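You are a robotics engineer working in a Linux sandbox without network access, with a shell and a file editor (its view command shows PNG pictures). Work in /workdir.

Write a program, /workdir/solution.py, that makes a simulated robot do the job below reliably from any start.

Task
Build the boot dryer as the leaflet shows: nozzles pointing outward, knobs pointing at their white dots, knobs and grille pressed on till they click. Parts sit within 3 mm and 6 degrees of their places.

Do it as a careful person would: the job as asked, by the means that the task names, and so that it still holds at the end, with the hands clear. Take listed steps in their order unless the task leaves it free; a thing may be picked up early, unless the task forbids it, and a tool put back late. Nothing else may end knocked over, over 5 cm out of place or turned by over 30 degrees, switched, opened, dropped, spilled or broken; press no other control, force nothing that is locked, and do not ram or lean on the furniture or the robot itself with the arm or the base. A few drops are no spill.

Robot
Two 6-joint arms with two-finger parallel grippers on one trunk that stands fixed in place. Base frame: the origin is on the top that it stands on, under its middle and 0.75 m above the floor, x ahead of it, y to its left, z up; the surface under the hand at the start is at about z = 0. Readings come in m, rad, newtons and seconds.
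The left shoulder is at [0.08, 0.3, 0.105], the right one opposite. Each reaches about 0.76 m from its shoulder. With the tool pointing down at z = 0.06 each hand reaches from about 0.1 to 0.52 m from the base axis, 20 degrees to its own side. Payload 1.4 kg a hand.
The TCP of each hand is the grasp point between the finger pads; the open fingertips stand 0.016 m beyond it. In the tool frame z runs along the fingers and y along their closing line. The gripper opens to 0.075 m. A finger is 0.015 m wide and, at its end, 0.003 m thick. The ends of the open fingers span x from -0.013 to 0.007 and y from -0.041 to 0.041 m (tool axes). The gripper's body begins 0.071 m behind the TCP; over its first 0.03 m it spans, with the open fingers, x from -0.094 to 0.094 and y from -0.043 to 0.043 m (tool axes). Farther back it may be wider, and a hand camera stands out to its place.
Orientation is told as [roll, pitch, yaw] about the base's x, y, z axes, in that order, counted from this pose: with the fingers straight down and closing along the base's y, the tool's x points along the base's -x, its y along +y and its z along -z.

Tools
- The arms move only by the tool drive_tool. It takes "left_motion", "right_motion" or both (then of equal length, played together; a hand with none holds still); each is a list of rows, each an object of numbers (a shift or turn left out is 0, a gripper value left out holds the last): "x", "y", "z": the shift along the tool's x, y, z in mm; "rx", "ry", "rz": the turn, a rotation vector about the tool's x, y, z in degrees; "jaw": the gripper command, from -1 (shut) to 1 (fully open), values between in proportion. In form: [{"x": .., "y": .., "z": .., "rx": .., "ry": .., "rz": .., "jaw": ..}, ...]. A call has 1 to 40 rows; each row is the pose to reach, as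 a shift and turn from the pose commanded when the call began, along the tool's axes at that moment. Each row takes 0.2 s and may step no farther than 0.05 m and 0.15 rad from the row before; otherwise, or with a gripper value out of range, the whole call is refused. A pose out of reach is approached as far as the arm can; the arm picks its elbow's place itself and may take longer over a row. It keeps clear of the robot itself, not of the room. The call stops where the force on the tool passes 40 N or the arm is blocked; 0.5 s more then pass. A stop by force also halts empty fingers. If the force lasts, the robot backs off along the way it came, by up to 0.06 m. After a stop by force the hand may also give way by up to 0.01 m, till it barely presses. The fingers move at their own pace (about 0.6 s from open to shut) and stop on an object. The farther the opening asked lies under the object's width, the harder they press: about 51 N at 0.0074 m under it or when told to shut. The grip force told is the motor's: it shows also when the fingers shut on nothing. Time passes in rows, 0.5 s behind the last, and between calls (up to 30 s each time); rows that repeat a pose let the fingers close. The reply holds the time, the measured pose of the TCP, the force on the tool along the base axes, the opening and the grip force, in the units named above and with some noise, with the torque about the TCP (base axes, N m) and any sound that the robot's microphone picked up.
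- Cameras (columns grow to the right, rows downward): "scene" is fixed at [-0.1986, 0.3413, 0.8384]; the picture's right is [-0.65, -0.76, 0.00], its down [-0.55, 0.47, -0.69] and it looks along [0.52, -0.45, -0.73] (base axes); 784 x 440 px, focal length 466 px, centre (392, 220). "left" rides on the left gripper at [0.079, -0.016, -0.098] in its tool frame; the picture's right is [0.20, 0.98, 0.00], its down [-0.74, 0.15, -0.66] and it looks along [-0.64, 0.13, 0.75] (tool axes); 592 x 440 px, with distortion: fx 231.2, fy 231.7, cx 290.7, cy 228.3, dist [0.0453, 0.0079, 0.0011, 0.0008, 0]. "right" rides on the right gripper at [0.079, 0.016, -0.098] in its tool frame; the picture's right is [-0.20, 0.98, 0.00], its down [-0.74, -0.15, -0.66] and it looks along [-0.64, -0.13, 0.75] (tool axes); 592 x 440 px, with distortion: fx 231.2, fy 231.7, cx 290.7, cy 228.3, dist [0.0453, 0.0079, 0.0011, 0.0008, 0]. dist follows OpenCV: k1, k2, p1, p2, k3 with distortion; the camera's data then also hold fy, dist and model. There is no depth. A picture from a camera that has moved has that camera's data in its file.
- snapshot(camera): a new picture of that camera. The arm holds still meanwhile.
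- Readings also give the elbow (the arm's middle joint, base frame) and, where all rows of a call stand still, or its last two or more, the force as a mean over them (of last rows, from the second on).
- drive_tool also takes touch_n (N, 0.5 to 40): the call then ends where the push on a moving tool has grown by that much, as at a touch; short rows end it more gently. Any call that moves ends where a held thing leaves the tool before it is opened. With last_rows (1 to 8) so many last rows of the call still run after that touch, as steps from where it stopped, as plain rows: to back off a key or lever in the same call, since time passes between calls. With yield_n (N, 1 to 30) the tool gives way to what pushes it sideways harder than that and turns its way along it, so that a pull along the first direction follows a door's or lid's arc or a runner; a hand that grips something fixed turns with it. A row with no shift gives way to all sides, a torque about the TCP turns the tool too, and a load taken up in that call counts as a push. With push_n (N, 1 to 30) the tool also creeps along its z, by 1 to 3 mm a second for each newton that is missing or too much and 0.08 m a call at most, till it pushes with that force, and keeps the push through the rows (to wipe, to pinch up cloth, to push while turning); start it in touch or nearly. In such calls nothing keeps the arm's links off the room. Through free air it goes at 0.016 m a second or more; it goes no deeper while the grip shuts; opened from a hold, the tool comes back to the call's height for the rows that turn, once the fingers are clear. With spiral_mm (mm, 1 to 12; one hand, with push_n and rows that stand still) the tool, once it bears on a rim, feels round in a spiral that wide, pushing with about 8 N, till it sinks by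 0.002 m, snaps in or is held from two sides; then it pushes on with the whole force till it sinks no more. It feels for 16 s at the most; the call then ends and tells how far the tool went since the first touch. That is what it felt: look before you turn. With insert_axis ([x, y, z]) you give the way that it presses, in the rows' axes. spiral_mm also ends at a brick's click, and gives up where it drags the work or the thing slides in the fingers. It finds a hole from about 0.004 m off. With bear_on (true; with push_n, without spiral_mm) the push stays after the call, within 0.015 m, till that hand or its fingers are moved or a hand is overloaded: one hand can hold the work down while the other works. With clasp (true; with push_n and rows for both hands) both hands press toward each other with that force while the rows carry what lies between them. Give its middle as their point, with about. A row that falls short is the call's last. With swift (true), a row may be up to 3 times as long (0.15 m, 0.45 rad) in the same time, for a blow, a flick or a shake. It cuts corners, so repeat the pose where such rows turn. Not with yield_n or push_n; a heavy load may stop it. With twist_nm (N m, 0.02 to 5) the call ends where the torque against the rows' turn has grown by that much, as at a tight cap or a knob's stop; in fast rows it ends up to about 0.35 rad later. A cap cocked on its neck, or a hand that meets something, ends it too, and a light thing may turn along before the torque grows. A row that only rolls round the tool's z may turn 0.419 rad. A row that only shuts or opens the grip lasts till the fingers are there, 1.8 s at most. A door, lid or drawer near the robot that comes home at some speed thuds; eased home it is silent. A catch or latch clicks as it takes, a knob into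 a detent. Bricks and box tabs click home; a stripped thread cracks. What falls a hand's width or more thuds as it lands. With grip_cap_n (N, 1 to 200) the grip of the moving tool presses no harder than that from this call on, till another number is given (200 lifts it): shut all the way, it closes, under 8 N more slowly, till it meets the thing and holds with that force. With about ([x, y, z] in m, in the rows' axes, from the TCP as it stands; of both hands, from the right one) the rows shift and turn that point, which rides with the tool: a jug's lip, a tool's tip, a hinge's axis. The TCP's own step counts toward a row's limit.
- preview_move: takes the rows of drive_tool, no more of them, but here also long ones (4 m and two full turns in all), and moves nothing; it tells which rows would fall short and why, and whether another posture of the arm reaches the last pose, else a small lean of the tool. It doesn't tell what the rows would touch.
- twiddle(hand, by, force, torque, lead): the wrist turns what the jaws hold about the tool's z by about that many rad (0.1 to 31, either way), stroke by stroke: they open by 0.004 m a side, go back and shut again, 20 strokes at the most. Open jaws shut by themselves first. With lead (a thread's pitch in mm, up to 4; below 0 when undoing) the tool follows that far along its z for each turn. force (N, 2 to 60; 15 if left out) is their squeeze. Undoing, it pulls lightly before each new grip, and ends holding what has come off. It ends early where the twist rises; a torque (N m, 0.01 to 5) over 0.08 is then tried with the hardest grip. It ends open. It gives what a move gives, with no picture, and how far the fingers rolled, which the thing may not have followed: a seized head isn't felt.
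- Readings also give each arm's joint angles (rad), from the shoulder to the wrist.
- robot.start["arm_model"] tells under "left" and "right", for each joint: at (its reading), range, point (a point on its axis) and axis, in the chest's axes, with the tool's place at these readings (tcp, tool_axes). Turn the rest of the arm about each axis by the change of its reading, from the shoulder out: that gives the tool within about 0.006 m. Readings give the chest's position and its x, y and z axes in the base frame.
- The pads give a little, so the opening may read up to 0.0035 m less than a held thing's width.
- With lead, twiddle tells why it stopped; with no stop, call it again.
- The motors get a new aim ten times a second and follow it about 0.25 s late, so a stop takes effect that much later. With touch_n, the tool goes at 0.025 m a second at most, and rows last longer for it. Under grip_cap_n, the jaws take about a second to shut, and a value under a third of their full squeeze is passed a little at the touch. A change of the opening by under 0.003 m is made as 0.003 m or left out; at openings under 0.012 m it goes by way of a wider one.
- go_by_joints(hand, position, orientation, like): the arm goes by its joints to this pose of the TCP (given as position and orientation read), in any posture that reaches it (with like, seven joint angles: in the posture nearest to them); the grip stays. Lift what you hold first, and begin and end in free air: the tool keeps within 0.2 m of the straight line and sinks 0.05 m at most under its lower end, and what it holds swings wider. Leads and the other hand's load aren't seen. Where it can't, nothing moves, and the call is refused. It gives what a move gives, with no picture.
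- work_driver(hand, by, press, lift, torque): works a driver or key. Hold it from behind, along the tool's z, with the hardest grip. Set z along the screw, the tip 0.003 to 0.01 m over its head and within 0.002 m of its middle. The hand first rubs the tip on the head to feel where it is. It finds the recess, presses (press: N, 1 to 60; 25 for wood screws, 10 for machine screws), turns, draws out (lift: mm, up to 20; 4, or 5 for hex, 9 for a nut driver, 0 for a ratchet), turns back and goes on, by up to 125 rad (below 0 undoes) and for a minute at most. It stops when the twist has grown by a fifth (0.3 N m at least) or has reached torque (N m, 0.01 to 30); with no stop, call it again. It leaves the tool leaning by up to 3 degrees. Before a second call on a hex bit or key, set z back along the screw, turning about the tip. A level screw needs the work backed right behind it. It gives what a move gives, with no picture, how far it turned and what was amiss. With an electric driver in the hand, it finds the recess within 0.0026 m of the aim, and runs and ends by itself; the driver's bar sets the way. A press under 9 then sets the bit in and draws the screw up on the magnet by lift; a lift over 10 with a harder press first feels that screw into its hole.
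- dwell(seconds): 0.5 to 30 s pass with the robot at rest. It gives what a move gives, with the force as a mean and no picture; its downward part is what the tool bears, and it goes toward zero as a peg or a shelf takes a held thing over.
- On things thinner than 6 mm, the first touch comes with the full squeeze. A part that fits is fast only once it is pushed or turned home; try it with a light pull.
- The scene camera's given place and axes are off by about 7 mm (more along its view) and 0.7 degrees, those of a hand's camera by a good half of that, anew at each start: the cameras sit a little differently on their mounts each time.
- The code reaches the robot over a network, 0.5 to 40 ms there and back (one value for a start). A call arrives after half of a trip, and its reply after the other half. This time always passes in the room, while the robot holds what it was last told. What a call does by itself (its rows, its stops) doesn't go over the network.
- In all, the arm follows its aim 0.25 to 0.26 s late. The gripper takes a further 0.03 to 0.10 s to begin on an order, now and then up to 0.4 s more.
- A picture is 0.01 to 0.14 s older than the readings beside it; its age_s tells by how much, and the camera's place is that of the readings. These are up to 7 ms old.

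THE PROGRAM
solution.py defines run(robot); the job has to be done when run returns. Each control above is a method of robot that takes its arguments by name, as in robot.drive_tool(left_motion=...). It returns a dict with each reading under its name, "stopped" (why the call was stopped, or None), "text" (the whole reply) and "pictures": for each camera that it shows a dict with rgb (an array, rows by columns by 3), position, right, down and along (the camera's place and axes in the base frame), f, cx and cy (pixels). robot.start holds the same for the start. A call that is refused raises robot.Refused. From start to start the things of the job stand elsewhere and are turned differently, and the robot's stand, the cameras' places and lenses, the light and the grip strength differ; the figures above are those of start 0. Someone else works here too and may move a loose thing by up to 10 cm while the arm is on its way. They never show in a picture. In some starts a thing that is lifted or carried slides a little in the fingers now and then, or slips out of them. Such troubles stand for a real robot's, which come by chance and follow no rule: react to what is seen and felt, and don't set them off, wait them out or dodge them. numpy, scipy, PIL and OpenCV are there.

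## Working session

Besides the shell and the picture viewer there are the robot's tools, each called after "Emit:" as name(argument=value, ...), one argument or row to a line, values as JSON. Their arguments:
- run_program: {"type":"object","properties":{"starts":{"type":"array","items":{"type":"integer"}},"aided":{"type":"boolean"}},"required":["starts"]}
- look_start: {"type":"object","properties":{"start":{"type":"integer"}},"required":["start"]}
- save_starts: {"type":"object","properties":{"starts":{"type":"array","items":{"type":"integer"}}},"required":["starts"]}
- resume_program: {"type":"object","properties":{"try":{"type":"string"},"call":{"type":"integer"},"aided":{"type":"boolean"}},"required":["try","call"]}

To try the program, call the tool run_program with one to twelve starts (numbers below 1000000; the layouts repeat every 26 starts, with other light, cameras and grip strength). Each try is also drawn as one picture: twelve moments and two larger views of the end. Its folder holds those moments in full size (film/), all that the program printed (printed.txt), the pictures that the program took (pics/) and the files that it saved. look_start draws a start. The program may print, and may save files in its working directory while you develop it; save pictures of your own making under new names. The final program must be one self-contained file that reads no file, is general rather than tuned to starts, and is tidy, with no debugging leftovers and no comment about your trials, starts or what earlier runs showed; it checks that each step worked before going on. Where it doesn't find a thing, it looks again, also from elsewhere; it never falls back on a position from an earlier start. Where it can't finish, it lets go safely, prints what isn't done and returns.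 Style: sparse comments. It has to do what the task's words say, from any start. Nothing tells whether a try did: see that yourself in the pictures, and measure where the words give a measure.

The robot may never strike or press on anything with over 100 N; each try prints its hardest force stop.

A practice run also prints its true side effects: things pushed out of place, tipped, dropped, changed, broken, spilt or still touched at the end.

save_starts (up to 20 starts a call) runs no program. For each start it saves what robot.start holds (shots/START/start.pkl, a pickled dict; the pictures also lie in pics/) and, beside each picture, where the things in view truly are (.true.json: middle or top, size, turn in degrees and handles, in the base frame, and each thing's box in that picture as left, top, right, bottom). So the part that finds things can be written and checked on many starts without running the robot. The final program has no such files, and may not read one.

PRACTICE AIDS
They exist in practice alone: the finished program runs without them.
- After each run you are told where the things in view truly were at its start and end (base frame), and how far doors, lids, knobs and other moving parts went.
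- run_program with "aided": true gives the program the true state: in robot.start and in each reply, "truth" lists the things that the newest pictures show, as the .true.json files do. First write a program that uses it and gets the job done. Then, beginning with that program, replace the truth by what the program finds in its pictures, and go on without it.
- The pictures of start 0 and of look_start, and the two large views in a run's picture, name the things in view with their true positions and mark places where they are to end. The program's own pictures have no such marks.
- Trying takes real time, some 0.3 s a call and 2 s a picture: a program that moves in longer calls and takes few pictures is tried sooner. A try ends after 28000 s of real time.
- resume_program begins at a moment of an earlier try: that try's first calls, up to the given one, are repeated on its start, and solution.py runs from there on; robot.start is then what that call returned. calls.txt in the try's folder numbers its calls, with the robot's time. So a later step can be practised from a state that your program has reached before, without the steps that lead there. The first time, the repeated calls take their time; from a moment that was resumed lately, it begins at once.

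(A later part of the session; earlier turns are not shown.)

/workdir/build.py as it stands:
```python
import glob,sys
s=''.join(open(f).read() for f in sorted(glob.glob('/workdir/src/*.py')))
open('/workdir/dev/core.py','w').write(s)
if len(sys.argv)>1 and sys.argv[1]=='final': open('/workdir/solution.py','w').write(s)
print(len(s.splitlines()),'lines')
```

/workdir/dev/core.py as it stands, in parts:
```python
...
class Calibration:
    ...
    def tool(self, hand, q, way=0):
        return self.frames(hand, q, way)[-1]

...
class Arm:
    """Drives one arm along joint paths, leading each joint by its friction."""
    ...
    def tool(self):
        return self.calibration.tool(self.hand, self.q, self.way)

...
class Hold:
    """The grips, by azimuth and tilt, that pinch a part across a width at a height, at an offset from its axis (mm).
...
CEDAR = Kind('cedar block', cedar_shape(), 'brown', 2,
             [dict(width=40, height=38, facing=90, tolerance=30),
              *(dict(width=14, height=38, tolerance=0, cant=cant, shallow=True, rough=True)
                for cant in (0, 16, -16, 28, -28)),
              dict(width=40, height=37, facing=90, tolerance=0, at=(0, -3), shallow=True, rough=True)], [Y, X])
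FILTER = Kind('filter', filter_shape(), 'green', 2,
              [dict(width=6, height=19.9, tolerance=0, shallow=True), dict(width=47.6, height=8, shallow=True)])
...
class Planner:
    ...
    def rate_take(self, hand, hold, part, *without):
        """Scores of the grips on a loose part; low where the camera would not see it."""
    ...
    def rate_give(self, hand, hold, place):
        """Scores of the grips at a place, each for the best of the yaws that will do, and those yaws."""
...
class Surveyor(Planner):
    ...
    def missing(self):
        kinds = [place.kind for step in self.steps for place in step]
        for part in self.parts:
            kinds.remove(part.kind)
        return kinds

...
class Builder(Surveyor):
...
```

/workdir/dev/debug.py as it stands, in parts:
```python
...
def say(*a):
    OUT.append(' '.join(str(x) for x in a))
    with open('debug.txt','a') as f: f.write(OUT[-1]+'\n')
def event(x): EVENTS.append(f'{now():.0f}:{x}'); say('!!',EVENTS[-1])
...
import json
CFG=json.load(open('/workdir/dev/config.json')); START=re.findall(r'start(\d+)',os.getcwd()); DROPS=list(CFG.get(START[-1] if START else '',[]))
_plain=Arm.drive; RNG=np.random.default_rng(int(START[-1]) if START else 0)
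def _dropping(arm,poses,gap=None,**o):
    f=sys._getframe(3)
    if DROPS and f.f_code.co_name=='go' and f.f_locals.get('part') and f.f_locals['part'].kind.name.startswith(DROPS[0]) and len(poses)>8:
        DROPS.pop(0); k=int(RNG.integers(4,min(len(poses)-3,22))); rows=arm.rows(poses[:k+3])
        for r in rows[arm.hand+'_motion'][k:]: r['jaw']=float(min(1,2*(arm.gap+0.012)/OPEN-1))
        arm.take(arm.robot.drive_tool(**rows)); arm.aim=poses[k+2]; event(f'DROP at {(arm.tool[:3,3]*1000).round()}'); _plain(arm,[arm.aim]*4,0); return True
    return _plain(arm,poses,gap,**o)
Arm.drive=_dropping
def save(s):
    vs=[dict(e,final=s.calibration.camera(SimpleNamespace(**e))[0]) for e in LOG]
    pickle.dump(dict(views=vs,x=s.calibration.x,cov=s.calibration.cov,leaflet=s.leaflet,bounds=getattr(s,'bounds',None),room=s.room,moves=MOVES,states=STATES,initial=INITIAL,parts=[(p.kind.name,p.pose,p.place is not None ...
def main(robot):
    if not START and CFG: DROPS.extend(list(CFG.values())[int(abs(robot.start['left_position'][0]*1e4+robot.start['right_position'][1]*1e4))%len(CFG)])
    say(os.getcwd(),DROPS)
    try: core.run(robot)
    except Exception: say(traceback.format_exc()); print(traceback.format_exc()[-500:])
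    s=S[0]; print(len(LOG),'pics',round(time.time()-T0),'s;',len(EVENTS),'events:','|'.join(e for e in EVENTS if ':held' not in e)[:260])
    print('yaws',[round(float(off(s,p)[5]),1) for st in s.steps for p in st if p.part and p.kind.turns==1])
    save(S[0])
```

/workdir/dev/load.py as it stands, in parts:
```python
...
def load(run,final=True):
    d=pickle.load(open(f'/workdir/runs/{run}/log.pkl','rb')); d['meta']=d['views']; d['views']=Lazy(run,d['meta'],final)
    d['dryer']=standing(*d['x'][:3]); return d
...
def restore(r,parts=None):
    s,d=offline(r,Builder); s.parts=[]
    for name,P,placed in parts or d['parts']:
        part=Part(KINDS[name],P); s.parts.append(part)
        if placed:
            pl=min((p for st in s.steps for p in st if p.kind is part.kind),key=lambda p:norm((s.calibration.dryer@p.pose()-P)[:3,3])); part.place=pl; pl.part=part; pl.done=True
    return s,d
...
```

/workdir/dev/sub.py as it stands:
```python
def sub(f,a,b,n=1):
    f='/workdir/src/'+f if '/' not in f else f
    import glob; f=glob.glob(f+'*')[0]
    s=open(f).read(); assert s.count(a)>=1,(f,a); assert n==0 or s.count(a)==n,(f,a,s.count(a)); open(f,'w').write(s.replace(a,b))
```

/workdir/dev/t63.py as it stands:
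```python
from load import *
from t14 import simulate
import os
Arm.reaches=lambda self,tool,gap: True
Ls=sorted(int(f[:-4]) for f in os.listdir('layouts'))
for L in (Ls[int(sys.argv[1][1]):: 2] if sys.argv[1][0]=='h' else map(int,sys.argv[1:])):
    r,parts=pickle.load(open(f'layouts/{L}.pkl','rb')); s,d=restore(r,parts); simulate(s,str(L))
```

```bash
cd /workdir/dev && cat > t84.py <<'EOF'
from load import *
import os
Arm.reaches=lambda s,t,g: True
H={'thin':Hold(CEDAR.shape,width=14,height=38,tolerance=0),'thinsh':Hold(CEDAR.shape,width=14,height=38,tolerance=0,shallow=True),
   'w0':Hold(CEDAR.shape,width=40,height=38,facing=90,tolerance=0),'w20':Hold(CEDAR.shape,width=40,height=38,facing=90,tolerance=20),'w30':CEDAR.holds[0]}
for L in sorted(int(f[:-4]) for f in os.listdir('layouts')):
    r,parts=pickle.load(open(f'layouts/{L}.pkl','rb')); s,d=restore(r,parts)
    part=[p for p in s.parts if p.kind is CEDAR][0]; place=s.steps[0][0]; out=f'{L:2d} '
    for n,h in H.items():
        g={hand:s.rate_give(hand,h,place)[0] for hand in s.arms}; t={hand:s.rate_take(hand,h,part) for hand in s.arms}
        out+=f"| {n} give {max(x.max() for x in g.values())*1000:4.0f} both {max(max(np.minimum(g[k],t[k]).max() for k in g),-0.099)*1000:4.0f} "
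    print(out,flush=True)
EOF
python3 t84.py
```

```text
 0 | thin give   19 both  -11 | thinsh give   19 both  -10 | w0 give   26 both  -16 | w20 give   26 both  -16 | w30 give   26 both  -16 
 1 | thin give   25 both    9 | thinsh give   26 both   10 | w0 give   26 both    5 | w20 give   26 both   14 | w30 give   26 both   14 
 2 | thin give   26 both   11 | thinsh give   26 both   14 | w0 give   26 both    4 | w20 give   26 both   14 | w30 give   26 both   16 
 3 | thin give   26 both   25 | thinsh give   26 both   26 | w0 give   26 both   22 | w20 give   26 both   26 | w30 give   26 both   26 
 4 | thin give   26 both   20 | thinsh give   26 both   18 | w0 give   26 both   21 | w20 give   26 both   22 | w30 give   26 both   26 
 5 | thin give   26 both    3 | thinsh give   26 both    5 | w0 give   26 both  -24 | w20 give   26 both    1 | w30 give   26 both    3 
 6 | thin give   26 both   13 | thinsh give   26 both   17 | w0 give   26 both   15 | w20 give   26 both   22 | w30 give   26 both   26 
 8 | thin give   26 both  -99 | thinsh give   26 both  -99 | w0 give   26 both    7 | w20 give   26 both   11 | w30 give   26 both   13 
 9 | thin give   26 both   -1 | thinsh give   26 both   -2 | w0 give   26 both    9 | w20 give   26 both   24 | w30 give   26 both   26 
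10 | thin give   26 both   26 | thinsh give   26 both   26 | w0 give   26 both   26 | w20 give   26 both   26 | w30 give   26 both   26 
11 | thin give   26 both   -8 | thinsh give   26 both   -6 | w0 give   26 both  -19 | w20 give   26 both  -19 | w30 give   26 both  -11 
12 | thin give   26 both   -0 | thinsh give   26 both   -0 | w0 give   26 both   26 | w20 give   26 both   26 | w30 give   26 both   26 
13 | thin give   26 both  -23 | thinsh give   26 both  -22 | w0 give   26 both    5 | w20 give   26 both   20 | w30 give   26 both   25 
14 | thin give   26 both   26 | thinsh give   26 both   26 | w0 give   26 both   26 | w20 give   26 both   26 | w30 give   26 both   26 
15 | thin give   26 both   16 | thinsh give   26 both   18 | w0 give   26 both   -4 | w20 give   26 both   -3 | w30 give   26 both    3 
16 | thin give   23 both    3 | thinsh give   22 both    6 | w0 give   26 both   26 | w20 give   26 both   26 | w30 give   26 both   26 
17 | thin give   26 both   -3 | thinsh give   26 both   -2 | w0 give   26 both  -99 | w20 give   26 both   18 | w30 give   26 both   22 
18 | thin give   26 both    3 | thinsh give   26 both    3 | w0 give   26 both  -10 | w20 give   26 both  -10 | w30 give   26 both   -9 
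19 | thin give   26 both   10 | thinsh give   26 both   11 | w0 give   26 both    5 | w20 give   26 both   12 | w30 give   26 both   14 
20 | thin give   25 both   25 | thinsh give   26 both   26 | w0 give   26 both    7 | w20 give   26 both   24 | w30 give   26 both   26 
21 | thin give   26 both  -99 | thinsh give   26 both  -99 | w0 give   26 both   23 | w20 give   26 both   26 | w30 give   26 both   26 
22 | thin give   26 both   26 | thinsh give   26 both   26 | w0 give   26 both   21 | w20 give   26 both   26 | w30 give   26 both   26 
23 | thin give   26 both    1 | thinsh give   26 both    2 | w0 give   26 both    9 | w20 give   26 both    9 | w30 give   26 both   10 
24 | thin give   26 both   26 | thinsh give   26 both   26 | w0 give   26 both   26 | w20 give   26 both   26 | w30 give   26 both   26 
25 | thin give   26 both    2 | thinsh give   26 both    1 | w0 give   26 both  -12 | w20 give   26 both   -3 | w30 give   26 both   -2 
```

```bash
cd /workdir/dev && python3 - <<'EOF'
from sub import sub
sub('60','''             [dict(width=40, height=38, facing=90, tolerance=30),
              *(dict(width=14, height=38, tolerance=0, cant=cant, shallow=True, rough=True)
                for cant in (0, 16, -16, 28, -28)),
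              dict(width=40, height=37, facing=90, tolerance=0, at=(0, -3), shallow=True, rough=True)], [Y, X])
''','''             [dict(width=40, height=38, facing=90, tolerance=20), dict(width=14, height=37, tolerance=0, shallow=True),
              *(dict(width=14, height=38, tolerance=0, cant=cant, shallow=True, rough=True)
                for cant in (16, -16, 28, -28)),
              *(dict(width=40, height=height, facing=90, tolerance=0, at=(0, -3), shallow=True, rough=True)
                for height in (8, 22, 37))], [Y, X])
''')
s=open('debug.py').read()
s=s.replace("def save(s):","""_advance=Builder.advance
def _skipping(s,places):
    try: return _advance(s,places)
    except Stuck as e:
        if not CFG: raise
        p=places[0]; event(f'SKIP {p.kind.name}'); gone=[p]
        for st in s.steps:
            for q in st:
                if q.below in gone: gone.append(q)
        for q in gone: q.done=True
        if p.kind in s.missing():
            for st in s.steps:
                if p in st: st.remove(p)
Builder.advance=_skipping
TRUTH={}
def save(s):""")
s=s.replace("states=STATES,","states=STATES,truth=TRUTH,")
s=s.replace("    say(os.getcwd(),DROPS)\n","""    say(os.getcwd(),DROPS)
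    class Spy:
        def __getattr__(self,n): return getattr(real,n)
        def snapshot(self,**k):
            r=real.snapshot(**k); TRUTH[len(LOG)]=r.get('truth'); return r
    real=robot; robot=Spy()
""")
open('debug.py','w').write(s)
EOF
cd .. && python3 build.py && python3 -c "
import json
print(json.dumps(json.load(open('/workdir/shots/2/pics/000_scene.true.json')))[:900])"; ls /workdir/shots/2/pics; cd dev; timeout 500 python3 t63.py 0 5 11 15 18 25
```

```text
2431 lines
{"time_s": 0.0, "things": [{"name": "boot dryer base", "centre": [0.296, 0.05, 0.042], "size": [0.27, 0.24, 0.084], "yaw": -89.0, "tilt": 0, "foot_top_z": [0.0, 0.084], "box": [362, 132, 477, 222]}, {"name": "dryer air filter", "centre": [0.159, 0.329, 0.014], "size": [0.048, 0.048, 0.028], "yaw": -90.0, "tilt": 0, "foot_top_z": [0.0, 0.028], "box": [395, 277, 414, 296]}, {"name": "cedar scent block", "centre": [0.104, -0.173, 0.023], "size": [0.04, 0.014, 0.045], "yaw": -80.0, "tilt": 0, "foot_top_z": [0.0, 0.045], "box": [509, 154, 520, 173]}, {"name": "drip cup", "centre": [0.478, 0.534, 0.007], "size": [0.06, 0.06, 0.014], "yaw": 2.0, "tilt": 0, "foot_top_z": [0.0, 0.014], "box": [248, 269, 272, 290]}, {"name": "long air tube", "centre": [0.427, 0.367, 0.048], "size": [0.038, 0.038, 0.095], "yaw": 64.0, "tilt": 0, "foot_top_z": [0.0, 0.095], "box": [305, 224, 324, 247]}, {"name": "sh
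000_left.json
000_left.png
000_left.true.json
000_right.json
000_right.png
000_right.true.json
000_scene.json
000_scene.png
000_scene.true.json
0: fiR-6 ceR-12 grR6 heR18 tiR12 drR0 drR0 drL24 drR30(6) aiR12 aiR24 aiL36 aiR30 exR24 exL48 boR42[30] boR@66 boR>42~ boR42[-10] boR@60 shR24[-50] shR@12[-10] shR@78 shL42 36s
5: ceR36(5) fiL6 grL12 heR-12 tiR18 drR6 drL6 drL0 drR-12 aiL12 aiL12 aiL12 aiL18 exL36 exR48 boR>6 boL42[-50] boR@60 boL>18~ boL42 shL36 shL18 40s
11: ceR>-20~ ceR12 fiL12 grL12 heR12 tiR6 drR0 drL0 drR0 drL24 aiL12 aiR12 aiL18 aiR18 exR24 exL>-18 exL24 boL>-24 boL48[20] boL@66 boR>6 boR42 shR24 shR24 56s
15: ceR6 fiL24 grL-12 heR18 tiR0 drR0 drL0 drR0 drL6 aiR12 aiL12 aiR18 aiL48 exR24 exL>-18 exL18 boL42(4) boR>-24 boR42 shL24 shR18 40s
18: ceR36(3) fiL6 grL12 heR12 tiR12 drL0 drL0 drR0 drR-12 aiL18 aiL24 aiR24 aiR36 exL30 exL18 boL>-36 boL30[-80] boR@60[-20] boR@66 boR>-30~ boL42 shR36 shL18 41s
25: ceR>-30 ceR24 fiL12 grR12 heR12 tiR12 drR0 drL0 drL0 drR24 aiR12 aiL12 aiR12 aiL36 exL24 exR36 boR30[80] boL@60[10] boL@60 boL>0 boR42 shR>12 shR36 shL18 47s
```

```bash
cd /workdir/dev && python3 - <<'EOF'
s=open('debug.py').read()
s=s.replace("f.f_locals['part'].kind.name.startswith(DROPS[0]) and len(poses)>8:\n        DROPS.pop(0);","f.f_locals['part'].kind.name[:3] in DROPS and len(poses)>8:\n        DROPS.remove(f.f_locals['part'].kind.name[:3]);")
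s=s.replace("event(f'DROP at {(arm.tool[:3,3]*1000).round()}')","event(f\"DROP {f.f_locals['part'].kind.name} at {(arm.tool[:3,3]*1000).round()} #{len(LOG)}\")")
s=s.replace("k=int(RNG.integers(4,min(len(poses)-3,22)))","k=int(RNG.integers(2,min(len(poses)-3,36)))")
s=s.replace("'|'.join(e for e in EVENTS if ':held' not in e)[:260])","'|'.join(e for e in EVENTS if ':held' not in e and (not CFG or 'SKIP' in e))[:260])")
open('debug.py','w').write(s)
import json
json.dump({str(k):['ced','fil','gri','hea','tim','dri','air','ext','boo','sho'] for k in (211,212,213,214,216,217,220,221,222,224)},open('config.json','w'))
EOF
grep -n "DROPS" debug.py | cut -c1-220
```

```text
84:CFG=json.load(open('/workdir/dev/config.json')); START=re.findall(r'start(\d+)',os.getcwd()); DROPS=list(CFG.get(START[-1] if START else '',[]))
88:    if DROPS and f.f_code.co_name=='go' and f.f_locals.get('part') and f.f_locals['part'].kind.name[:3] in DROPS and len(poses)>8:
89:        DROPS.remove(f.f_locals['part'].kind.name[:3]); k=int(RNG.integers(2,min(len(poses)-3,36))); rows=arm.rows(poses[:k+3])
113:    if not START and CFG: DROPS.extend(list(CFG.values())[int(abs(robot.start['left_position'][0]*1e4+robot.start['right_position'][1]*1e4))%len(CFG)])
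114:    say(os.getcwd(),DROPS)
```

Emit:
run_program(
  starts=[211,212,213,214,216,217,220,221,222,224],
  aided=true,
)

```text
start 211: the program ran to its end; ended at 5660 s after 4710 calls; force stops 0; side effects: none; picture: runs/038_start211/film.png
truly, at the start (base frame, m): boot dryer base middle [0.314, 0.008, 0.042], turned -87.0 degrees; cedar scent block middle [0.31, -0.208, 0.023], turned -169.0 degrees; drip cup middle [0.217, 0.286, 0.007], turned 22.0 degrees; long air tube middle [0.06, 0.101, 0.048], turned 37.0 degrees; shoe nozzle middle [0.401, 0.267, 0.04], turned 15.0 degrees; drip cup middle [0.375, -0.391, 0.007], turned 166.0 degrees; long air tube middle [0.502, -0.278, 0.048], turned -167.0 degrees; shoe nozzle middle [0.438, -0.234, 0.04], turned 94.0 degrees; drip cup middle [0.37, 0.464, 0.007], turned 115.0 degrees; long air tube middle [0.505, 0.249, 0.048], turned 57.0 degrees; short extension tube middle [0.244, 0.377, 0.036], turned -96.0 degrees; boot nozzle middle [0.365, 0.361, 0.048], turned -74.0 degrees; drip cup middle [0.091, 0.003, 0.007], turned -93.0 degrees; long air tube middle [0.268, -0.355, 0.048], turned 75.0 degrees; short extension tube middle [0.367, -0.493, 0.036], turned 48.0 degrees; boot nozzle middle [0.473, -0.354, 0.048], turned 69.0 degrees
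truly, at the end (base frame, m): boot dryer base middle [0.315, 0.008, 0.042], turned -87.0 degrees; shoe nozzle middle [0.401, 0.267, 0.04], turned 15.0 degrees; drip cup middle [0.387, -0.073, 0.057], turned 179.0 degrees; long air tube middle [0.25, -0.08, 0.112], turned -166.0 degrees; shoe nozzle middle [0.303, -0.15, 0.024], turned 152.0 degrees; boot nozzle middle [0.387, -0.087, 0.238], turned -87.0 degrees; drip cup middle [0.251, -0.08, 0.057], turned -90.0 degrees; long air tube middle [0.386, -0.073, 0.111], turned 84.0 degrees; short extension tube middle [0.387, -0.073, 0.175], turned 145.0 degrees; boot nozzle middle [0.459, -0.195, 0.025], turned 86.0 degrees; dryer intake grille middle [0.355, 0.216, 0.011], turned 73.0 degrees; dryer timer knob middle [0.142, -0.08, 0.017], turned -144.0 degrees; small spray bottle trigger middle [0.39, 0.679, 0.18], turned to -0.0 degrees (shut 0.0, open 20.0); small spray bottle middle [0.4, 0.65, 0.112], turned -70.0 degrees
truly, parts that move: small spray bottle trigger turns from 0 (shut) to 20 (open) degrees: -0 at the start, -0 to -0 on the way, -0 at the end
Stopped because the shoe nozzle slipped out of the fingers
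Not properly fitted: boot nozzle, shoe nozzle, shoe nozzle
708 pics 9753 s; 229 events: 832:SKIP grille|1598:SKIP timer knob|5576:SKIP boot nozzle
yaws [-0.5, -0.1]

start 212: the program ran to its end; ended at 2057 s after 1488 calls; force stops 0; side effects: none; picture: runs/038_start212/film.png
truly, at the start (base frame, m): boot dryer base middle [0.288, 0.003, 0.042], turned -97.0 degrees; dryer air filter middle [0.014, 0.141, 0.014], turned -180.0 degrees; cedar scent block middle [0.461, -0.097, 0.023], turned -166.0 degrees; drip cup middle [0.203, 0.386, 0.007], turned -177.0 degrees; long air tube middle [0.474, 0.034, 0.048], turned -127.0 degrees; shoe nozzle middle [0.403, 0.207, 0.04], turned 0.0 degrees; drip cup middle [0.277, -0.272, 0.007], turned -174.0 degrees; long air tube middle [0.407, -0.214, 0.048], turned -119.0 degrees; shoe nozzle middle [0.355, -0.388, 0.04], turned -126.0 degrees; drip cup middle [0.356, 0.483, 0.007], turned 55.0 degrees; long air tube middle [0.525, 0.256, 0.048], turned 139.0 degrees; short extension tube middle [0.185, 0.299, 0.036], turned 93.0 degrees; boot nozzle middle [0.334, 0.317, 0.048], turned 179.0 degrees; drip cup middle [0.249, -0.452, 0.007], turned -58.0 degrees; long air tube middle [0.473, -0.291, 0.048], turned 87.0 degrees; short extension tube middle [0.456, -0.432, 0.036], turned 81.0 degrees
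truly, at the end (base frame, m): boot dryer base middle [0.288, 0.003, 0.042], turned -97.0 degrees; cedar scent block middle [0.384, -0.009, 0.051], turned 83.0 degrees; drip cup middle [0.231, 0.096, 0.057], turned -48.0 degrees; long air tube middle [0.231, 0.096, 0.111], turned -134.0 degrees; shoe nozzle middle [0.232, 0.107, 0.179], turned 82.0 degrees; drip cup middle [0.345, -0.09, 0.057], turned 179.0 degrees; long air tube middle [0.211, -0.073, 0.112], turned -8.0 degrees; shoe nozzle middle [0.403, -0.169, 0.024], turned -172.0 degrees; drip cup middle [0.367, 0.079, 0.057], turned 108.0 degrees; long air tube middle [0.367, 0.079, 0.111], turned 32.0 degrees; short extension tube middle [0.366, 0.079, 0.175], turned -45.0 degrees; boot nozzle middle [0.343, -0.104, 0.238], turned -97.0 degrees; drip cup middle [0.21, -0.073, 0.057], turned -35.0 degrees; long air tube middle [0.345, -0.09, 0.111], turned 130.0 degrees; short extension tube middle [0.345, -0.09, 0.175], turned 104.0 degrees; boot nozzle middle [0.368, 0.092, 0.238], turned 82.0 degrees
truly, parts that move: small spray bottle trigger turns from 0 (shut) to 20 (open) degrees: -0 at the start, -0 to -0 on the way, -0 at the end
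~~~~~~~~~~~~^^^^^^^
  File "/workdir/dev/debug.py", line 17, in g
    r=f(*a,**k)
  File "/workdir/dev/core.py", line 2339, in inspect
    for view in itertools.islice(itertools.chain([view] if view else [], views), 3):
                ~~~~~~~~~~~~~~~~^^^^^^^^^^^^^^^^^^^^^^^^^^^^^^^^^^^^^^^^^^^^^^^^^^^
  File "/workdir/dev/core.py", line 1897, in views_of
    shape, options, n = part.kind.shape, [], 1500
                        ^^^^^^^^^
AttributeError: 'NoneType' object has no attribute 'kind'

276 pics 3939 s; 46 events: 1988:SKIP shoe nozzle
yaws [-0.6, -0.9, -0.5, -0.1, -0.4]

start 213: the program ran to its end; ended at 9129 s after 7370 calls; force stops 0; side effects: none; picture: runs/038_start213/film.png
truly, at the start (base frame, m): boot dryer base middle [0.304, 0.098, 0.042], turned -95.0 degrees; dryer air filter middle [0.105, 0.46, 0.014], turned -174.0 degrees; cedar scent block middle [0.367, -0.396, 0.023], turned 8.0 degrees; drip cup middle [0.407, 0.32, 0.007], turned -62.0 degrees; long air tube middle [0.485, 0.294, 0.048], turned -90.0 degrees; shoe nozzle middle [0.325, 0.436, 0.04], turned -106.0 degrees; drip cup middle [0.158, -0.189, 0.007], turned -63.0 degrees; long air tube middle [0.48, 0.048, 0.048], turned 35.0 degrees; shoe nozzle middle [0.254, -0.095, 0.04], turned 6.0 degrees; drip cup middle [0.38, 0.541, 0.007], turned -3.0 degrees; long air tube middle [0.208, 0.388, 0.048], turned -136.0 degrees; short extension tube middle [0.554, 0.347, 0.036], turned -79.0 degrees; boot nozzle middle [0.491, 0.459, 0.048], turned -168.0 degrees; drip cup middle [0.446, -0.199, 0.007], turned 93.0 degrees; long air tube middle [0.48, 0.117, 0.048], turned 117.0 degrees; short extension tube middle [0.355, -0.34, 0.036], turned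 -70.0 degrees
truly, at the end (base frame, m): boot dryer base middle [0.305, 0.097, 0.042], turned -95.0 degrees; cedar scent block middle [0.401, 0.089, 0.051], turned -94.0 degrees; drip cup middle [0.381, 0.176, 0.057], turned -137.0 degrees; long air tube middle [0.38, 0.176, 0.112], turned 150.0 degrees; shoe nozzle middle [0.325, 0.436, 0.04], turned -106.0 degrees; shoe nozzle middle [0.254, -0.095, 0.04], turned 6.0 degrees; drip cup middle [0.244, 0.188, 0.057], turned -8.0 degrees; short extension tube middle [0.344, 0.628, 0.036], turned 12.0 degrees; boot nozzle middle [0.491, 0.459, 0.048], turned -168.0 degrees; long air tube middle [0.474, 0.12, 0.019], turned 49.0 degrees; short extension tube middle [0.365, 0.006, 0.175], turned -75.0 degrees; boot nozzle middle [0.376, -0.275, 0.048], turned 170.0 degrees; dryer timer knob middle [0.213, 0.105, 0.059], turned -91.0 degrees; dryer heat knob middle [0.267, 0.1, 0.059], turned -93.0 degrees
Stopped because the arm was held up
Not properly fitted: air tube, extension, boot nozzle, boot nozzle, shoe nozzle, shoe nozzle
1108 pics 21816 s; 477 events: 1270:SKIP air tube
yaws [1.2, 2.3]

start 214: the program ran to its end; ended at 1953 s after 1141 calls; force stops 0; side effects: none; picture: runs/038_start214/film.png
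truly, at the start (base frame, m): boot dryer base middle [0.291, -0.001, 0.042], turned -88.0 degrees; dryer air filter middle [0.059, 0.096, 0.014], turned 45.0 degrees; cedar scent block middle [0.469, -0.027, 0.023], turned -135.0 degrees; drip cup middle [0.289, 0.469, 0.007], turned 121.0 degrees; long air tube middle [0.484, 0.16, 0.048], turned 4.0 degrees; shoe nozzle middle [0.304, 0.202, 0.04], turned -42.0 degrees; drip cup middle [0.251, -0.318, 0.007], turned 16.0 degrees; long air tube middle [0.479, -0.23, 0.048], turned -78.0 degrees; shoe nozzle middle [0.413, -0.305, 0.04], turned -7.0 degrees; drip cup middle [0.192, 0.47, 0.007], turned -169.0 degrees; long air tube middle [0.536, 0.268, 0.048], turned -110.0 degrees; short extension tube middle [0.478, 0.389, 0.036], turned 147.0 degrees; boot nozzle middle [0.396, 0.41, 0.048], turned -71.0 degrees; drip cup middle [0.209, -0.426, 0.007], turned 47.0 degrees; long air tube middle [0.652, -0.285, 0.048], turned -70.0 degrees; short extension tube middle [0.461, -0.377, 0.036], turned -37.0 degrees
truly, at the end (base frame, m): boot dryer base middle [0.291, -0.001, 0.042], turned -88.0 degrees; cedar scent block middle [0.388, 0.001, 0.051], turned -89.0 degrees; drip cup middle [0.221, 0.081, 0.057], turned 135.0 degrees; long air tube middle [0.537, 0.465, 0.019], turned -108.0 degrees; shoe nozzle middle [0.304, 0.202, 0.04], turned -42.0 degrees; drip cup middle [0.361, -0.085, 0.057], turned 137.0 degrees; long air tube middle [0.362, -0.084, 0.111], turned -66.0 degrees; shoe nozzle middle [0.22, 0.093, 0.179], turned 92.0 degrees; drip cup middle [0.357, 0.086, 0.057], turned -137.0 degrees; long air tube middle [0.357, 0.086, 0.111], turned -109.0 degrees; short extension tube middle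 [0.357, 0.086, 0.175], turned 79.0 degrees; boot nozzle middle [0.422, 0.12, 0.025], turned -123.0 degrees; drip cup middle [0.208, -0.425, 0.029], turned 59.0 degrees; long air tube middle [0.221, 0.082, 0.111], turned -73.0 degrees; short extension tube middle [0.362, -0.084, 0.175], turned 55.0 degrees; boot nozzle middle [0.362, -0.097, 0.238], turned -88.0 degrees
truly, parts that move: small spray bottle trigger turns from 0 (shut) to 20 (open) degrees: -0 at the start, -0 to -0 on the way, -0 at the end
~~~~~~~~~~~~^^^^^^^
  File "/workdir/dev/debug.py", line 17, in g
    r=f(*a,**k)
  File "/workdir/dev/core.py", line 2339, in inspect
    for view in itertools.islice(itertools.chain([view] if view else [], views), 3):
                ~~~~~~~~~~~~~~~~^^^^^^^^^^^^^^^^^^^^^^^^^^^^^^^^^^^^^^^^^^^^^^^^^^^
  File "/workdir/dev/core.py", line 1897, in views_of
    shape, options, n = part.kind.shape, [], 1500
                        ^^^^^^^^^
AttributeError: 'NoneType' object has no attribute 'kind'

296 pics 3188 s; 38 events: 1205:SKIP drip cup|1789:SKIP boot nozzle
yaws [2.1, 0.5, -0.1, -0.3]

start 216: the program ran to its end; ended at 3974 s after 2179 calls; force stops 0; side effects: bd extension3 on the floor; picture: runs/038_start216/film.png
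truly, at the start (base frame, m): boot dryer base middle [0.299, -0.206, 0.042], turned -85.0 degrees; dryer air filter middle [0.091, -0.024, 0.014], turned 148.0 degrees; cedar scent block middle [0.47, -0.614, 0.023], turned -139.0 degrees; drip cup middle [0.213, 0.104, 0.007], turned 71.0 degrees; long air tube middle [0.291, 0.177, 0.048], turned -165.0 degrees; shoe nozzle middle [0.449, 0.047, 0.04], turned -5.0 degrees; drip cup middle [0.118, -0.524, 0.007], turned -71.0 degrees; long air tube middle [0.49, -0.53, 0.048], turned -78.0 degrees; shoe nozzle middle [0.327, -0.446, 0.04], turned -165.0 degrees; drip cup middle [0.333, 0.287, 0.007], turned 109.0 degrees; long air tube middle [0.439, -0.017, 0.048], turned 123.0 degrees; short extension tube middle [0.527, 0.103, 0.036], turned -98.0 degrees; boot nozzle middle [0.397, 0.155, 0.048], turned -7.0 degrees; drip cup middle [0.264, -0.662, 0.007], turned -38.0 degrees; long air tube middle [0.615, -0.528, 0.048], turned 114.0 degrees; short extension tube middle [0.314, -0.536, 0.036], turned -126.0 degrees
truly, at the end (base frame, m): boot dryer base middle [0.299, -0.206, 0.042], turned -85.0 degrees; dryer air filter middle [0.213, -0.052, 0.013], turned 25.0 degrees; cedar scent block middle [0.569, -0.434, 0.023], turned -132.0 degrees; drip cup middle [0.359, -0.116, 0.057], turned -164.0 degrees; long air tube middle [0.224, -0.127, 0.111], turned 127.0 degrees; shoe nozzle middle [0.223, -0.117, 0.179], turned 96.0 degrees; drip cup middle [0.239, -0.296, 0.057], turned -10.0 degrees; long air tube middle [0.239, -0.297, 0.111], turned 108.0 degrees; shoe nozzle middle [0.24, -0.307, 0.179], turned -85.0 degrees; drip cup middle [0.223, -0.127, 0.057], turned -107.0 degrees; long air tube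 middle [0.359, -0.116, 0.111], turned 128.0 degrees; short extension tube middle [0.359, -0.116, 0.175], turned -163.0 degrees; boot nozzle middle [0.382, 0.263, 0.02], turned 148.0 degrees; drip cup middle [0.374, -0.285, 0.057], turned -33.0 degrees; long air tube middle [0.374, -0.285, 0.112], turned 119.0 degrees; boot nozzle middle [0.358, -0.101, 0.238], turned 95.0 degrees
truly, parts that move: small spray bottle trigger turns from 0 (shut) to 20 (open) degrees: -0 at the start, -0 to -0 on the way, -0 at the end
~~~~~~~~~~~~^^^^^^^
  File "/workdir/dev/debug.py", line 17, in g
    r=f(*a,**k)
  File "/workdir/dev/core.py", line 2339, in inspect
    for view in itertools.islice(itertools.chain([view] if view else [], views), 3):
                ~~~~~~~~~~~~~~~~^^^^^^^^^^^^^^^^^^^^^^^^^^^^^^^^^^^^^^^^^^^^^^^^^^^
  File "/workdir/dev/core.py", line 1897, in views_of
    shape, options, n = part.kind.shape, [], 1500
                        ^^^^^^^^^
AttributeError: 'NoneType' object has no attribute 'kind'

596 pics 6316 s; 86 events: 1202:SKIP cedar block|1578:SKIP filter|3318:SKIP extension
yaws [-0.5, 2.4, 0.1, 0.5, -0.2]

start 217: the program ran to its end; ended at 2227 s after 1435 calls; force stops 0; side effects: none; picture: runs/038_start217/film.png
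truly, at the start (base frame, m): boot dryer base middle [0.304, -0.211, 0.042], turned -90.0 degrees; dryer air filter middle [0.024, 0.123, 0.014], turned -138.0 degrees; cedar scent block middle [0.488, -0.474, 0.023], turned 33.0 degrees; drip cup middle [0.266, 0.018, 0.007], turned 158.0 degrees; long air tube middle [0.472, -0.273, 0.048], turned 56.0 degrees; shoe nozzle middle [0.333, 0.119, 0.04], turned -7.0 degrees; drip cup middle [0.11, -0.511, 0.007], turned -73.0 degrees; long air tube middle [0.625, -0.501, 0.048], turned -95.0 degrees; shoe nozzle middle [0.377, -0.568, 0.04], turned 73.0 degrees; drip cup middle [0.183, 0.139, 0.007], turned 13.0 degrees; long air tube middle [0.295, 0.2, 0.048], turned -101.0 degrees; short extension tube middle [0.516, 0.089, 0.036], turned 123.0 degrees; boot nozzle middle [0.418, 0.207, 0.048], turned -24.0 degrees; drip cup middle [0.239, -0.523, 0.007], turned 93.0 degrees; long air tube middle [0.486, -0.533, 0.048], turned -84.0 degrees; short extension tube middle [0.33, -0.428, 0.036], turned 91.0 degrees
truly, at the end (base frame, m): boot dryer base middle [0.303, -0.211, 0.042], turned -90.0 degrees; cedar scent block middle [0.432, -0.285, 0.02], turned 171.0 degrees; drip cup middle [0.236, -0.126, 0.057], turned 158.0 degrees; long air tube middle [0.301, -0.262, 0.069], turned 55.0 degrees; shoe nozzle middle [0.235, -0.306, 0.179], turned -89.0 degrees; drip cup middle [0.371, -0.296, 0.057], turned -75.0 degrees; long air tube middle [0.235, -0.295, 0.111], turned -51.0 degrees; shoe nozzle middle [0.236, -0.115, 0.179], turned 89.0 degrees; drip cup middle [0.234, -0.295, 0.057], turned 11.0 degrees; long air tube middle [0.236, -0.125, 0.111], turned 168.0 degrees; short extension tube middle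 [0.371, -0.296, 0.175], turned 36.0 degrees; boot nozzle middle [0.371, -0.311, 0.238], turned -90.0 degrees; drip cup middle [0.373, -0.126, 0.057], turned 113.0 degrees; long air tube middle [0.371, -0.296, 0.111], turned -106.0 degrees; short extension tube middle [0.462, -0.275, 0.019], turned -4.0 degrees; boot nozzle middle [0.357, -0.528, 0.016], turned -30.0 degrees
truly, parts that move: small spray bottle trigger turns from 0 (shut) to 20 (open) degrees: -0 at the start, -0 to -0 on the way, -0 at the end
~~~~~~~~~~~~^^^^^^^
  File "/workdir/dev/debug.py", line 17, in g
    r=f(*a,**k)
  File "/workdir/dev/core.py", line 2339, in inspect
    for view in itertools.islice(itertools.chain([view] if view else [], views), 3):
                ~~~~~~~~~~~~~~~~^^^^^^^^^^^^^^^^^^^^^^^^^^^^^^^^^^^^^^^^^^^^^^^^^^^
  File "/workdir/dev/core.py", line 1897, in views_of
    shape, options, n = part.kind.shape, [], 1500
                        ^^^^^^^^^
AttributeError: 'NoneType' object has no attribute 'kind'

315 pics 4272 s; 65 events: 729:SKIP cedar block|1620:SKIP air tube
yaws [1.1, 1.4, 0.5, 1.2, 1.1]

start 220: the program ran to its end; ended at 2542 s after 1805 calls; force stops 0; side effects: none; picture: runs/038_start220/film.png
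truly, at the start (base frame, m): boot dryer base middle [0.301, -0.188, 0.042], turned -96.0 degrees; dryer air filter middle [0.162, 0.02, 0.014], turned 40.0 degrees; cedar scent block middle [0.417, -0.65, 0.023], turned 20.0 degrees; drip cup middle [0.618, 0.076, 0.007], turned 154.0 degrees; long air tube middle [0.452, 0.129, 0.048], turned -57.0 degrees; shoe nozzle middle [0.333, 0.102, 0.04], turned -135.0 degrees; drip cup middle [0.141, -0.492, 0.007], turned -74.0 degrees; long air tube middle [0.483, -0.16, 0.048], turned -93.0 degrees; shoe nozzle middle [0.339, -0.513, 0.04], turned 176.0 degrees; drip cup middle [0.129, 0.201, 0.007], turned 89.0 degrees; long air tube middle [0.238, 0.058, 0.048], turned -39.0 degrees; short extension tube middle [0.536, 0.068, 0.036], turned 118.0 degrees; boot nozzle middle [0.357, 0.217, 0.048], turned -126.0 degrees; drip cup middle [0.189, -0.638, 0.007], turned -154.0 degrees; long air tube middle [0.643, -0.551, 0.048], turned 13.0 degrees; short extension tube middle [0.347, -0.569, 0.036], turned -92.0 degrees
truly, at the end (base frame, m): boot dryer base middle [0.301, -0.188, 0.042], turned -96.0 degrees; dryer air filter middle [0.17, 0.158, 0.024], turned 165.0 degrees; cedar scent block middle [0.398, -0.198, 0.051], turned 83.0 degrees; drip cup middle [0.377, -0.11, 0.057], turned 118.0 degrees; long air tube middle [0.243, -0.095, 0.111], turned 177.0 degrees; shoe nozzle middle [0.244, -0.084, 0.179], turned 84.0 degrees; drip cup middle [0.223, -0.265, 0.057], turned -30.0 degrees; long air tube middle [0.34, -0.249, 0.069], turned -51.0 degrees; shoe nozzle middle [0.222, -0.274, 0.179], turned -96.0 degrees; drip cup middle [0.243, -0.095, 0.057], turned 133.0 degrees; long air tube middle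 [0.378, -0.111, 0.111], turned -25.0 degrees; short extension tube middle [0.494, 0.017, 0.019], turned 28.0 degrees; boot nozzle middle [0.38, -0.097, 0.238], turned 82.0 degrees; drip cup middle [0.277, -0.579, 0.007], turned 83.0 degrees; long air tube middle [0.224, -0.264, 0.111], turned 50.0 degrees; short extension tube middle [0.378, -0.111, 0.175], turned 2.0 degrees
truly, parts that move: small spray bottle trigger turns from 0 (shut) to 20 (open) degrees: -0 at the start, -0 to -0 on the way, -0 at the end
~~~~~~~~~~~~^^^^^^^
  File "/workdir/dev/debug.py", line 17, in g
    r=f(*a,**k)
  File "/workdir/dev/core.py", line 2339, in inspect
    for view in itertools.islice(itertools.chain([view] if view else [], views), 3):
                ~~~~~~~~~~~~~~~~^^^^^^^^^^^^^^^^^^^^^^^^^^^^^^^^^^^^^^^^^^^^^^^^^^^
  File "/workdir/dev/core.py", line 1897, in views_of
    shape, options, n = part.kind.shape, [], 1500
                        ^^^^^^^^^
AttributeError: 'NoneType' object has no attribute 'kind'

419 pics 4391 s; 54 events: 763:SKIP filter|1618:SKIP drip cup
yaws [0.1, 2.0, -1.4, 0.4, 0.3]

start 221: the program ran to its end; ended at 4165 s after 1121 calls; force stops 0; side effects: none; picture: runs/038_start221/film.png
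truly, at the start (base frame, m): boot dryer base middle [0.29, -0.218, 0.042], turned -99.0 degrees; dryer air filter middle [0.256, 0.007, 0.014], turned 82.0 degrees; cedar scent block middle [0.543, -0.532, 0.023], turned 89.0 degrees; drip cup middle [0.381, 0.135, 0.007], turned -91.0 degrees; long air tube middle [0.48, -0.075, 0.048], turned 11.0 degrees; shoe nozzle middle [0.467, 0.063, 0.04], turned 16.0 degrees; drip cup middle [0.122, -0.577, 0.007], turned -15.0 degrees; long air tube middle [0.478, -0.322, 0.048], turned -56.0 degrees; shoe nozzle middle [0.422, -0.503, 0.04], turned -166.0 degrees; drip cup middle [0.247, 0.113, 0.007], turned -59.0 degrees; long air tube middle [0.304, 0.205, 0.048], turned 164.0 degrees; short extension tube middle [0.154, 0.232, 0.036], turned -35.0 degrees; boot nozzle middle [0.478, 0.148, 0.048], turned 179.0 degrees; drip cup middle [0.191, -0.711, 0.007], turned -92.0 degrees; long air tube middle [0.387, -0.662, 0.048], turned 90.0 degrees; short extension tube middle [0.625, -0.576, 0.036], turned -122.0 degrees
truly, at the end (base frame, m): boot dryer base middle [0.29, -0.218, 0.042], turned -99.0 degrees; cedar scent block middle [0.385, -0.233, 0.051], turned -99.0 degrees; drip cup middle [0.236, -0.124, 0.057], turned 61.0 degrees; long air tube middle [0.344, -0.312, 0.112], turned 22.0 degrees; shoe nozzle middle [0.467, 0.063, 0.04], turned 16.0 degrees; drip cup middle [0.371, -0.144, 0.057], turned 166.0 degrees; long air tube middle [0.21, -0.292, 0.112], turned 52.0 degrees; shoe nozzle middle [0.436, -0.492, 0.04], turned 21.0 degrees; drip cup middle [0.345, -0.312, 0.057], turned 3.0 degrees; long air tube middle [0.235, -0.124, 0.112], turned 96.0 degrees; short extension tube middle [0.369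, -0.145, 0.175], turned 157.0 degrees; boot nozzle middle [0.478, 0.148, 0.048], turned 179.0 degrees; drip cup middle [0.21, -0.292, 0.057], turned -41.0 degrees; long air tube middle [0.37, -0.145, 0.111], turned 122.0 degrees; short extension tube middle [0.516, -0.525, 0.019], turned -96.0 degrees; boot nozzle middle [0.301, -0.611, 0.048], turned 69.0 degrees
Stopped because a pose is out of reach
Not properly fitted: extension, boot nozzle, boot nozzle, shoe nozzle, shoe nozzle
306 pics 8782 s; 125 events: 
yaws [0.8, -1.2]

start 222: the program ran to its end; ended at 3092 s after 1215 calls; force stops 0; side effects: none; picture: runs/038_start222/film.png
truly, at the start (base frame, m): boot dryer base middle [0.34, -0.091, 0.042], turned -92.0 degrees; dryer air filter middle [0.43, 0.12, 0.014], turned 98.0 degrees; cedar scent block middle [0.444, -0.304, 0.023], turned -102.0 degrees; drip cup middle [0.131, 0.109, 0.007], turned -144.0 degrees; long air tube middle [0.538, 0.159, 0.048], turned -168.0 degrees; shoe nozzle middle [0.251, 0.19, 0.04], turned -147.0 degrees; drip cup middle [0.102, -0.6, 0.007], turned 179.0 degrees; long air tube middle [0.537, -0.489, 0.048], turned 132.0 degrees; shoe nozzle middle [0.405, -0.416, 0.04], turned 137.0 degrees; drip cup middle [0.214, 0.324, 0.007], turned 177.0 degrees; long air tube middle [0.479, 0.272, 0.048], turned 52.0 degrees; short extension tube middle [0.351, 0.208, 0.036], turned 117.0 degrees; boot nozzle middle [0.317, 0.323, 0.048], turned -168.0 degrees; drip cup middle [0.188, -0.577, 0.007], turned -76.0 degrees; long air tube middle [0.589, -0.401, 0.048], turned -144.0 degrees; short extension tube middle [0.423, -0.507, 0.036], turned -124.0 degrees
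truly, at the end (base frame, m): boot dryer base middle [0.339, -0.091, 0.042], turned -93.0 degrees; dryer air filter middle [0.369, -0.092, 0.052], turned 88.0 degrees; cedar scent block middle [0.436, -0.095, 0.051], turned 87.0 degrees; drip cup middle [0.131, 0.109, 0.007], turned -144.0 degrees; long air tube middle [0.538, 0.159, 0.048], turned -168.0 degrees; shoe nozzle middle [0.251, 0.19, 0.04], turned -147.0 degrees; long air tube middle [0.537, -0.489, 0.048], turned 132.0 degrees; shoe nozzle middle [0.405, -0.416, 0.04], turned 137.0 degrees; drip cup middle [0.214, 0.324, 0.007], turned 177.0 degrees; short extension tube middle [0.351, 0.208, 0.036], turned 117.0 degrees; boot nozzle middle [0.317, 0.323, 0.048], turned -168.0 degrees; drip cup middle [0.188, -0.577, 0.007], turned -76.0 degrees; long air tube middle [0.589, -0.401, 0.048], turned -144.0 degrees; short extension tube middle [0.423, -0.507, 0.036], turned -124.0 degrees; boot nozzle middle [0.258, -0.442, 0.048], turned -96.0 degrees; dryer intake grille middle [0.372, 0.073, 0.011], turned -148.0 degrees
Stopped because there is no free path
Not properly fitted: heat knob, timer knob, drip cup, drip cup, drip cup, drip cup, air tube, air tube, air tube, air tube, extension, extension, boot nozzle, boot nozzle, shoe nozzle, shoe nozzle
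270 pics 6543 s; 187 events: 1212:SKIP grille
yaws []

start 224: the program ran to its end; ended at 920 s after 570 calls; force stops 0; side effects: bd grille is still touched; picture: runs/038_start224/film.png
truly, at the start (base frame, m): boot dryer base middle [0.341, -0.088, 0.042], turned -81.0 degrees; dryer air filter middle [0.013, 0.124, 0.014], turned 104.0 degrees; cedar scent block middle [0.379, -0.599, 0.023], turned 148.0 degrees; drip cup middle [0.109, 0.024, 0.007], turned -93.0 degrees; shoe nozzle middle [0.259, 0.186, 0.04], turned 124.0 degrees; drip cup middle [0.426, -0.51, 0.007], turned 69.0 degrees; long air tube middle [0.447, -0.345, 0.048], turned -100.0 degrees; shoe nozzle middle [0.308, -0.352, 0.04], turned 129.0 degrees; long air tube middle [0.411, 0.237, 0.048], turned -169.0 degrees; short extension tube middle [0.335, 0.35, 0.036], turned 35.0 degrees; boot nozzle middle [0.412, 0.384, 0.048], turned -5.0 degrees; drip cup middle [0.164, -0.409, 0.007], turned 16.0 degrees; long air tube middle [0.337, -0.476, 0.048], turned 102.0 degrees; short extension tube middle [0.609, -0.331, 0.036], turned -150.0 degrees; boot nozzle middle [0.289, -0.576, 0.048], turned 112.0 degrees; dryer intake grille middle [0.417, 0.154, 0.011], turned -148.0 degrees
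truly, at the end (base frame, m): boot dryer base middle [0.341, -0.089, 0.042], turned -81.0 degrees; dryer air filter middle [0.372, -0.084, 0.052], turned 60.0 degrees; cedar scent block middle [0.512, -0.204, 0.007], turned -4.0 degrees; drip cup middle [0.109, 0.024, 0.007], turned -93.0 degrees; long air tube middle [0.554, 0.193, 0.048], turned -32.0 degrees; shoe nozzle middle [0.259, 0.186, 0.04], turned 124.0 degrees; drip cup middle [0.426, -0.51, 0.007], turned 69.0 degrees; long air tube middle [0.447, -0.345, 0.048], turned -100.0 degrees; shoe nozzle middle [0.308, -0.352, 0.04], turned 129.0 degrees; long air tube middle [0.411, 0.237, 0.048], turned -169.0 degrees; short extension tube middle [0.335, 0.35, 0.036], turned 35.0 degrees; boot nozzle middle [0.412, 0.384, 0.048], turned -5.0 degrees; drip cup middle [0.164, -0.409, 0.007], turned 16.0 degrees; long air tube middle [0.337, -0.476, 0.048], turned 102.0 degrees; short extension tube middle [0.609, -0.331, 0.036], turned -150.0 degrees; boot nozzle middle [0.289, -0.576, 0.048], turned 112.0 degrees
  r = _umath_linalg.det(a, signature=signature)
    u, s, vh = gufunc(a, signature=signature)
               ~~~~~~^^^^^^^^^^^^^^^^^^^^^^^^
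    raise LinAlgError("SVD did not converge")
numpy.linalg.LinAlgError: SVD did not converge

124 pics 1339 s; 46 events: 411:SKIP cedar block
yaws []
```

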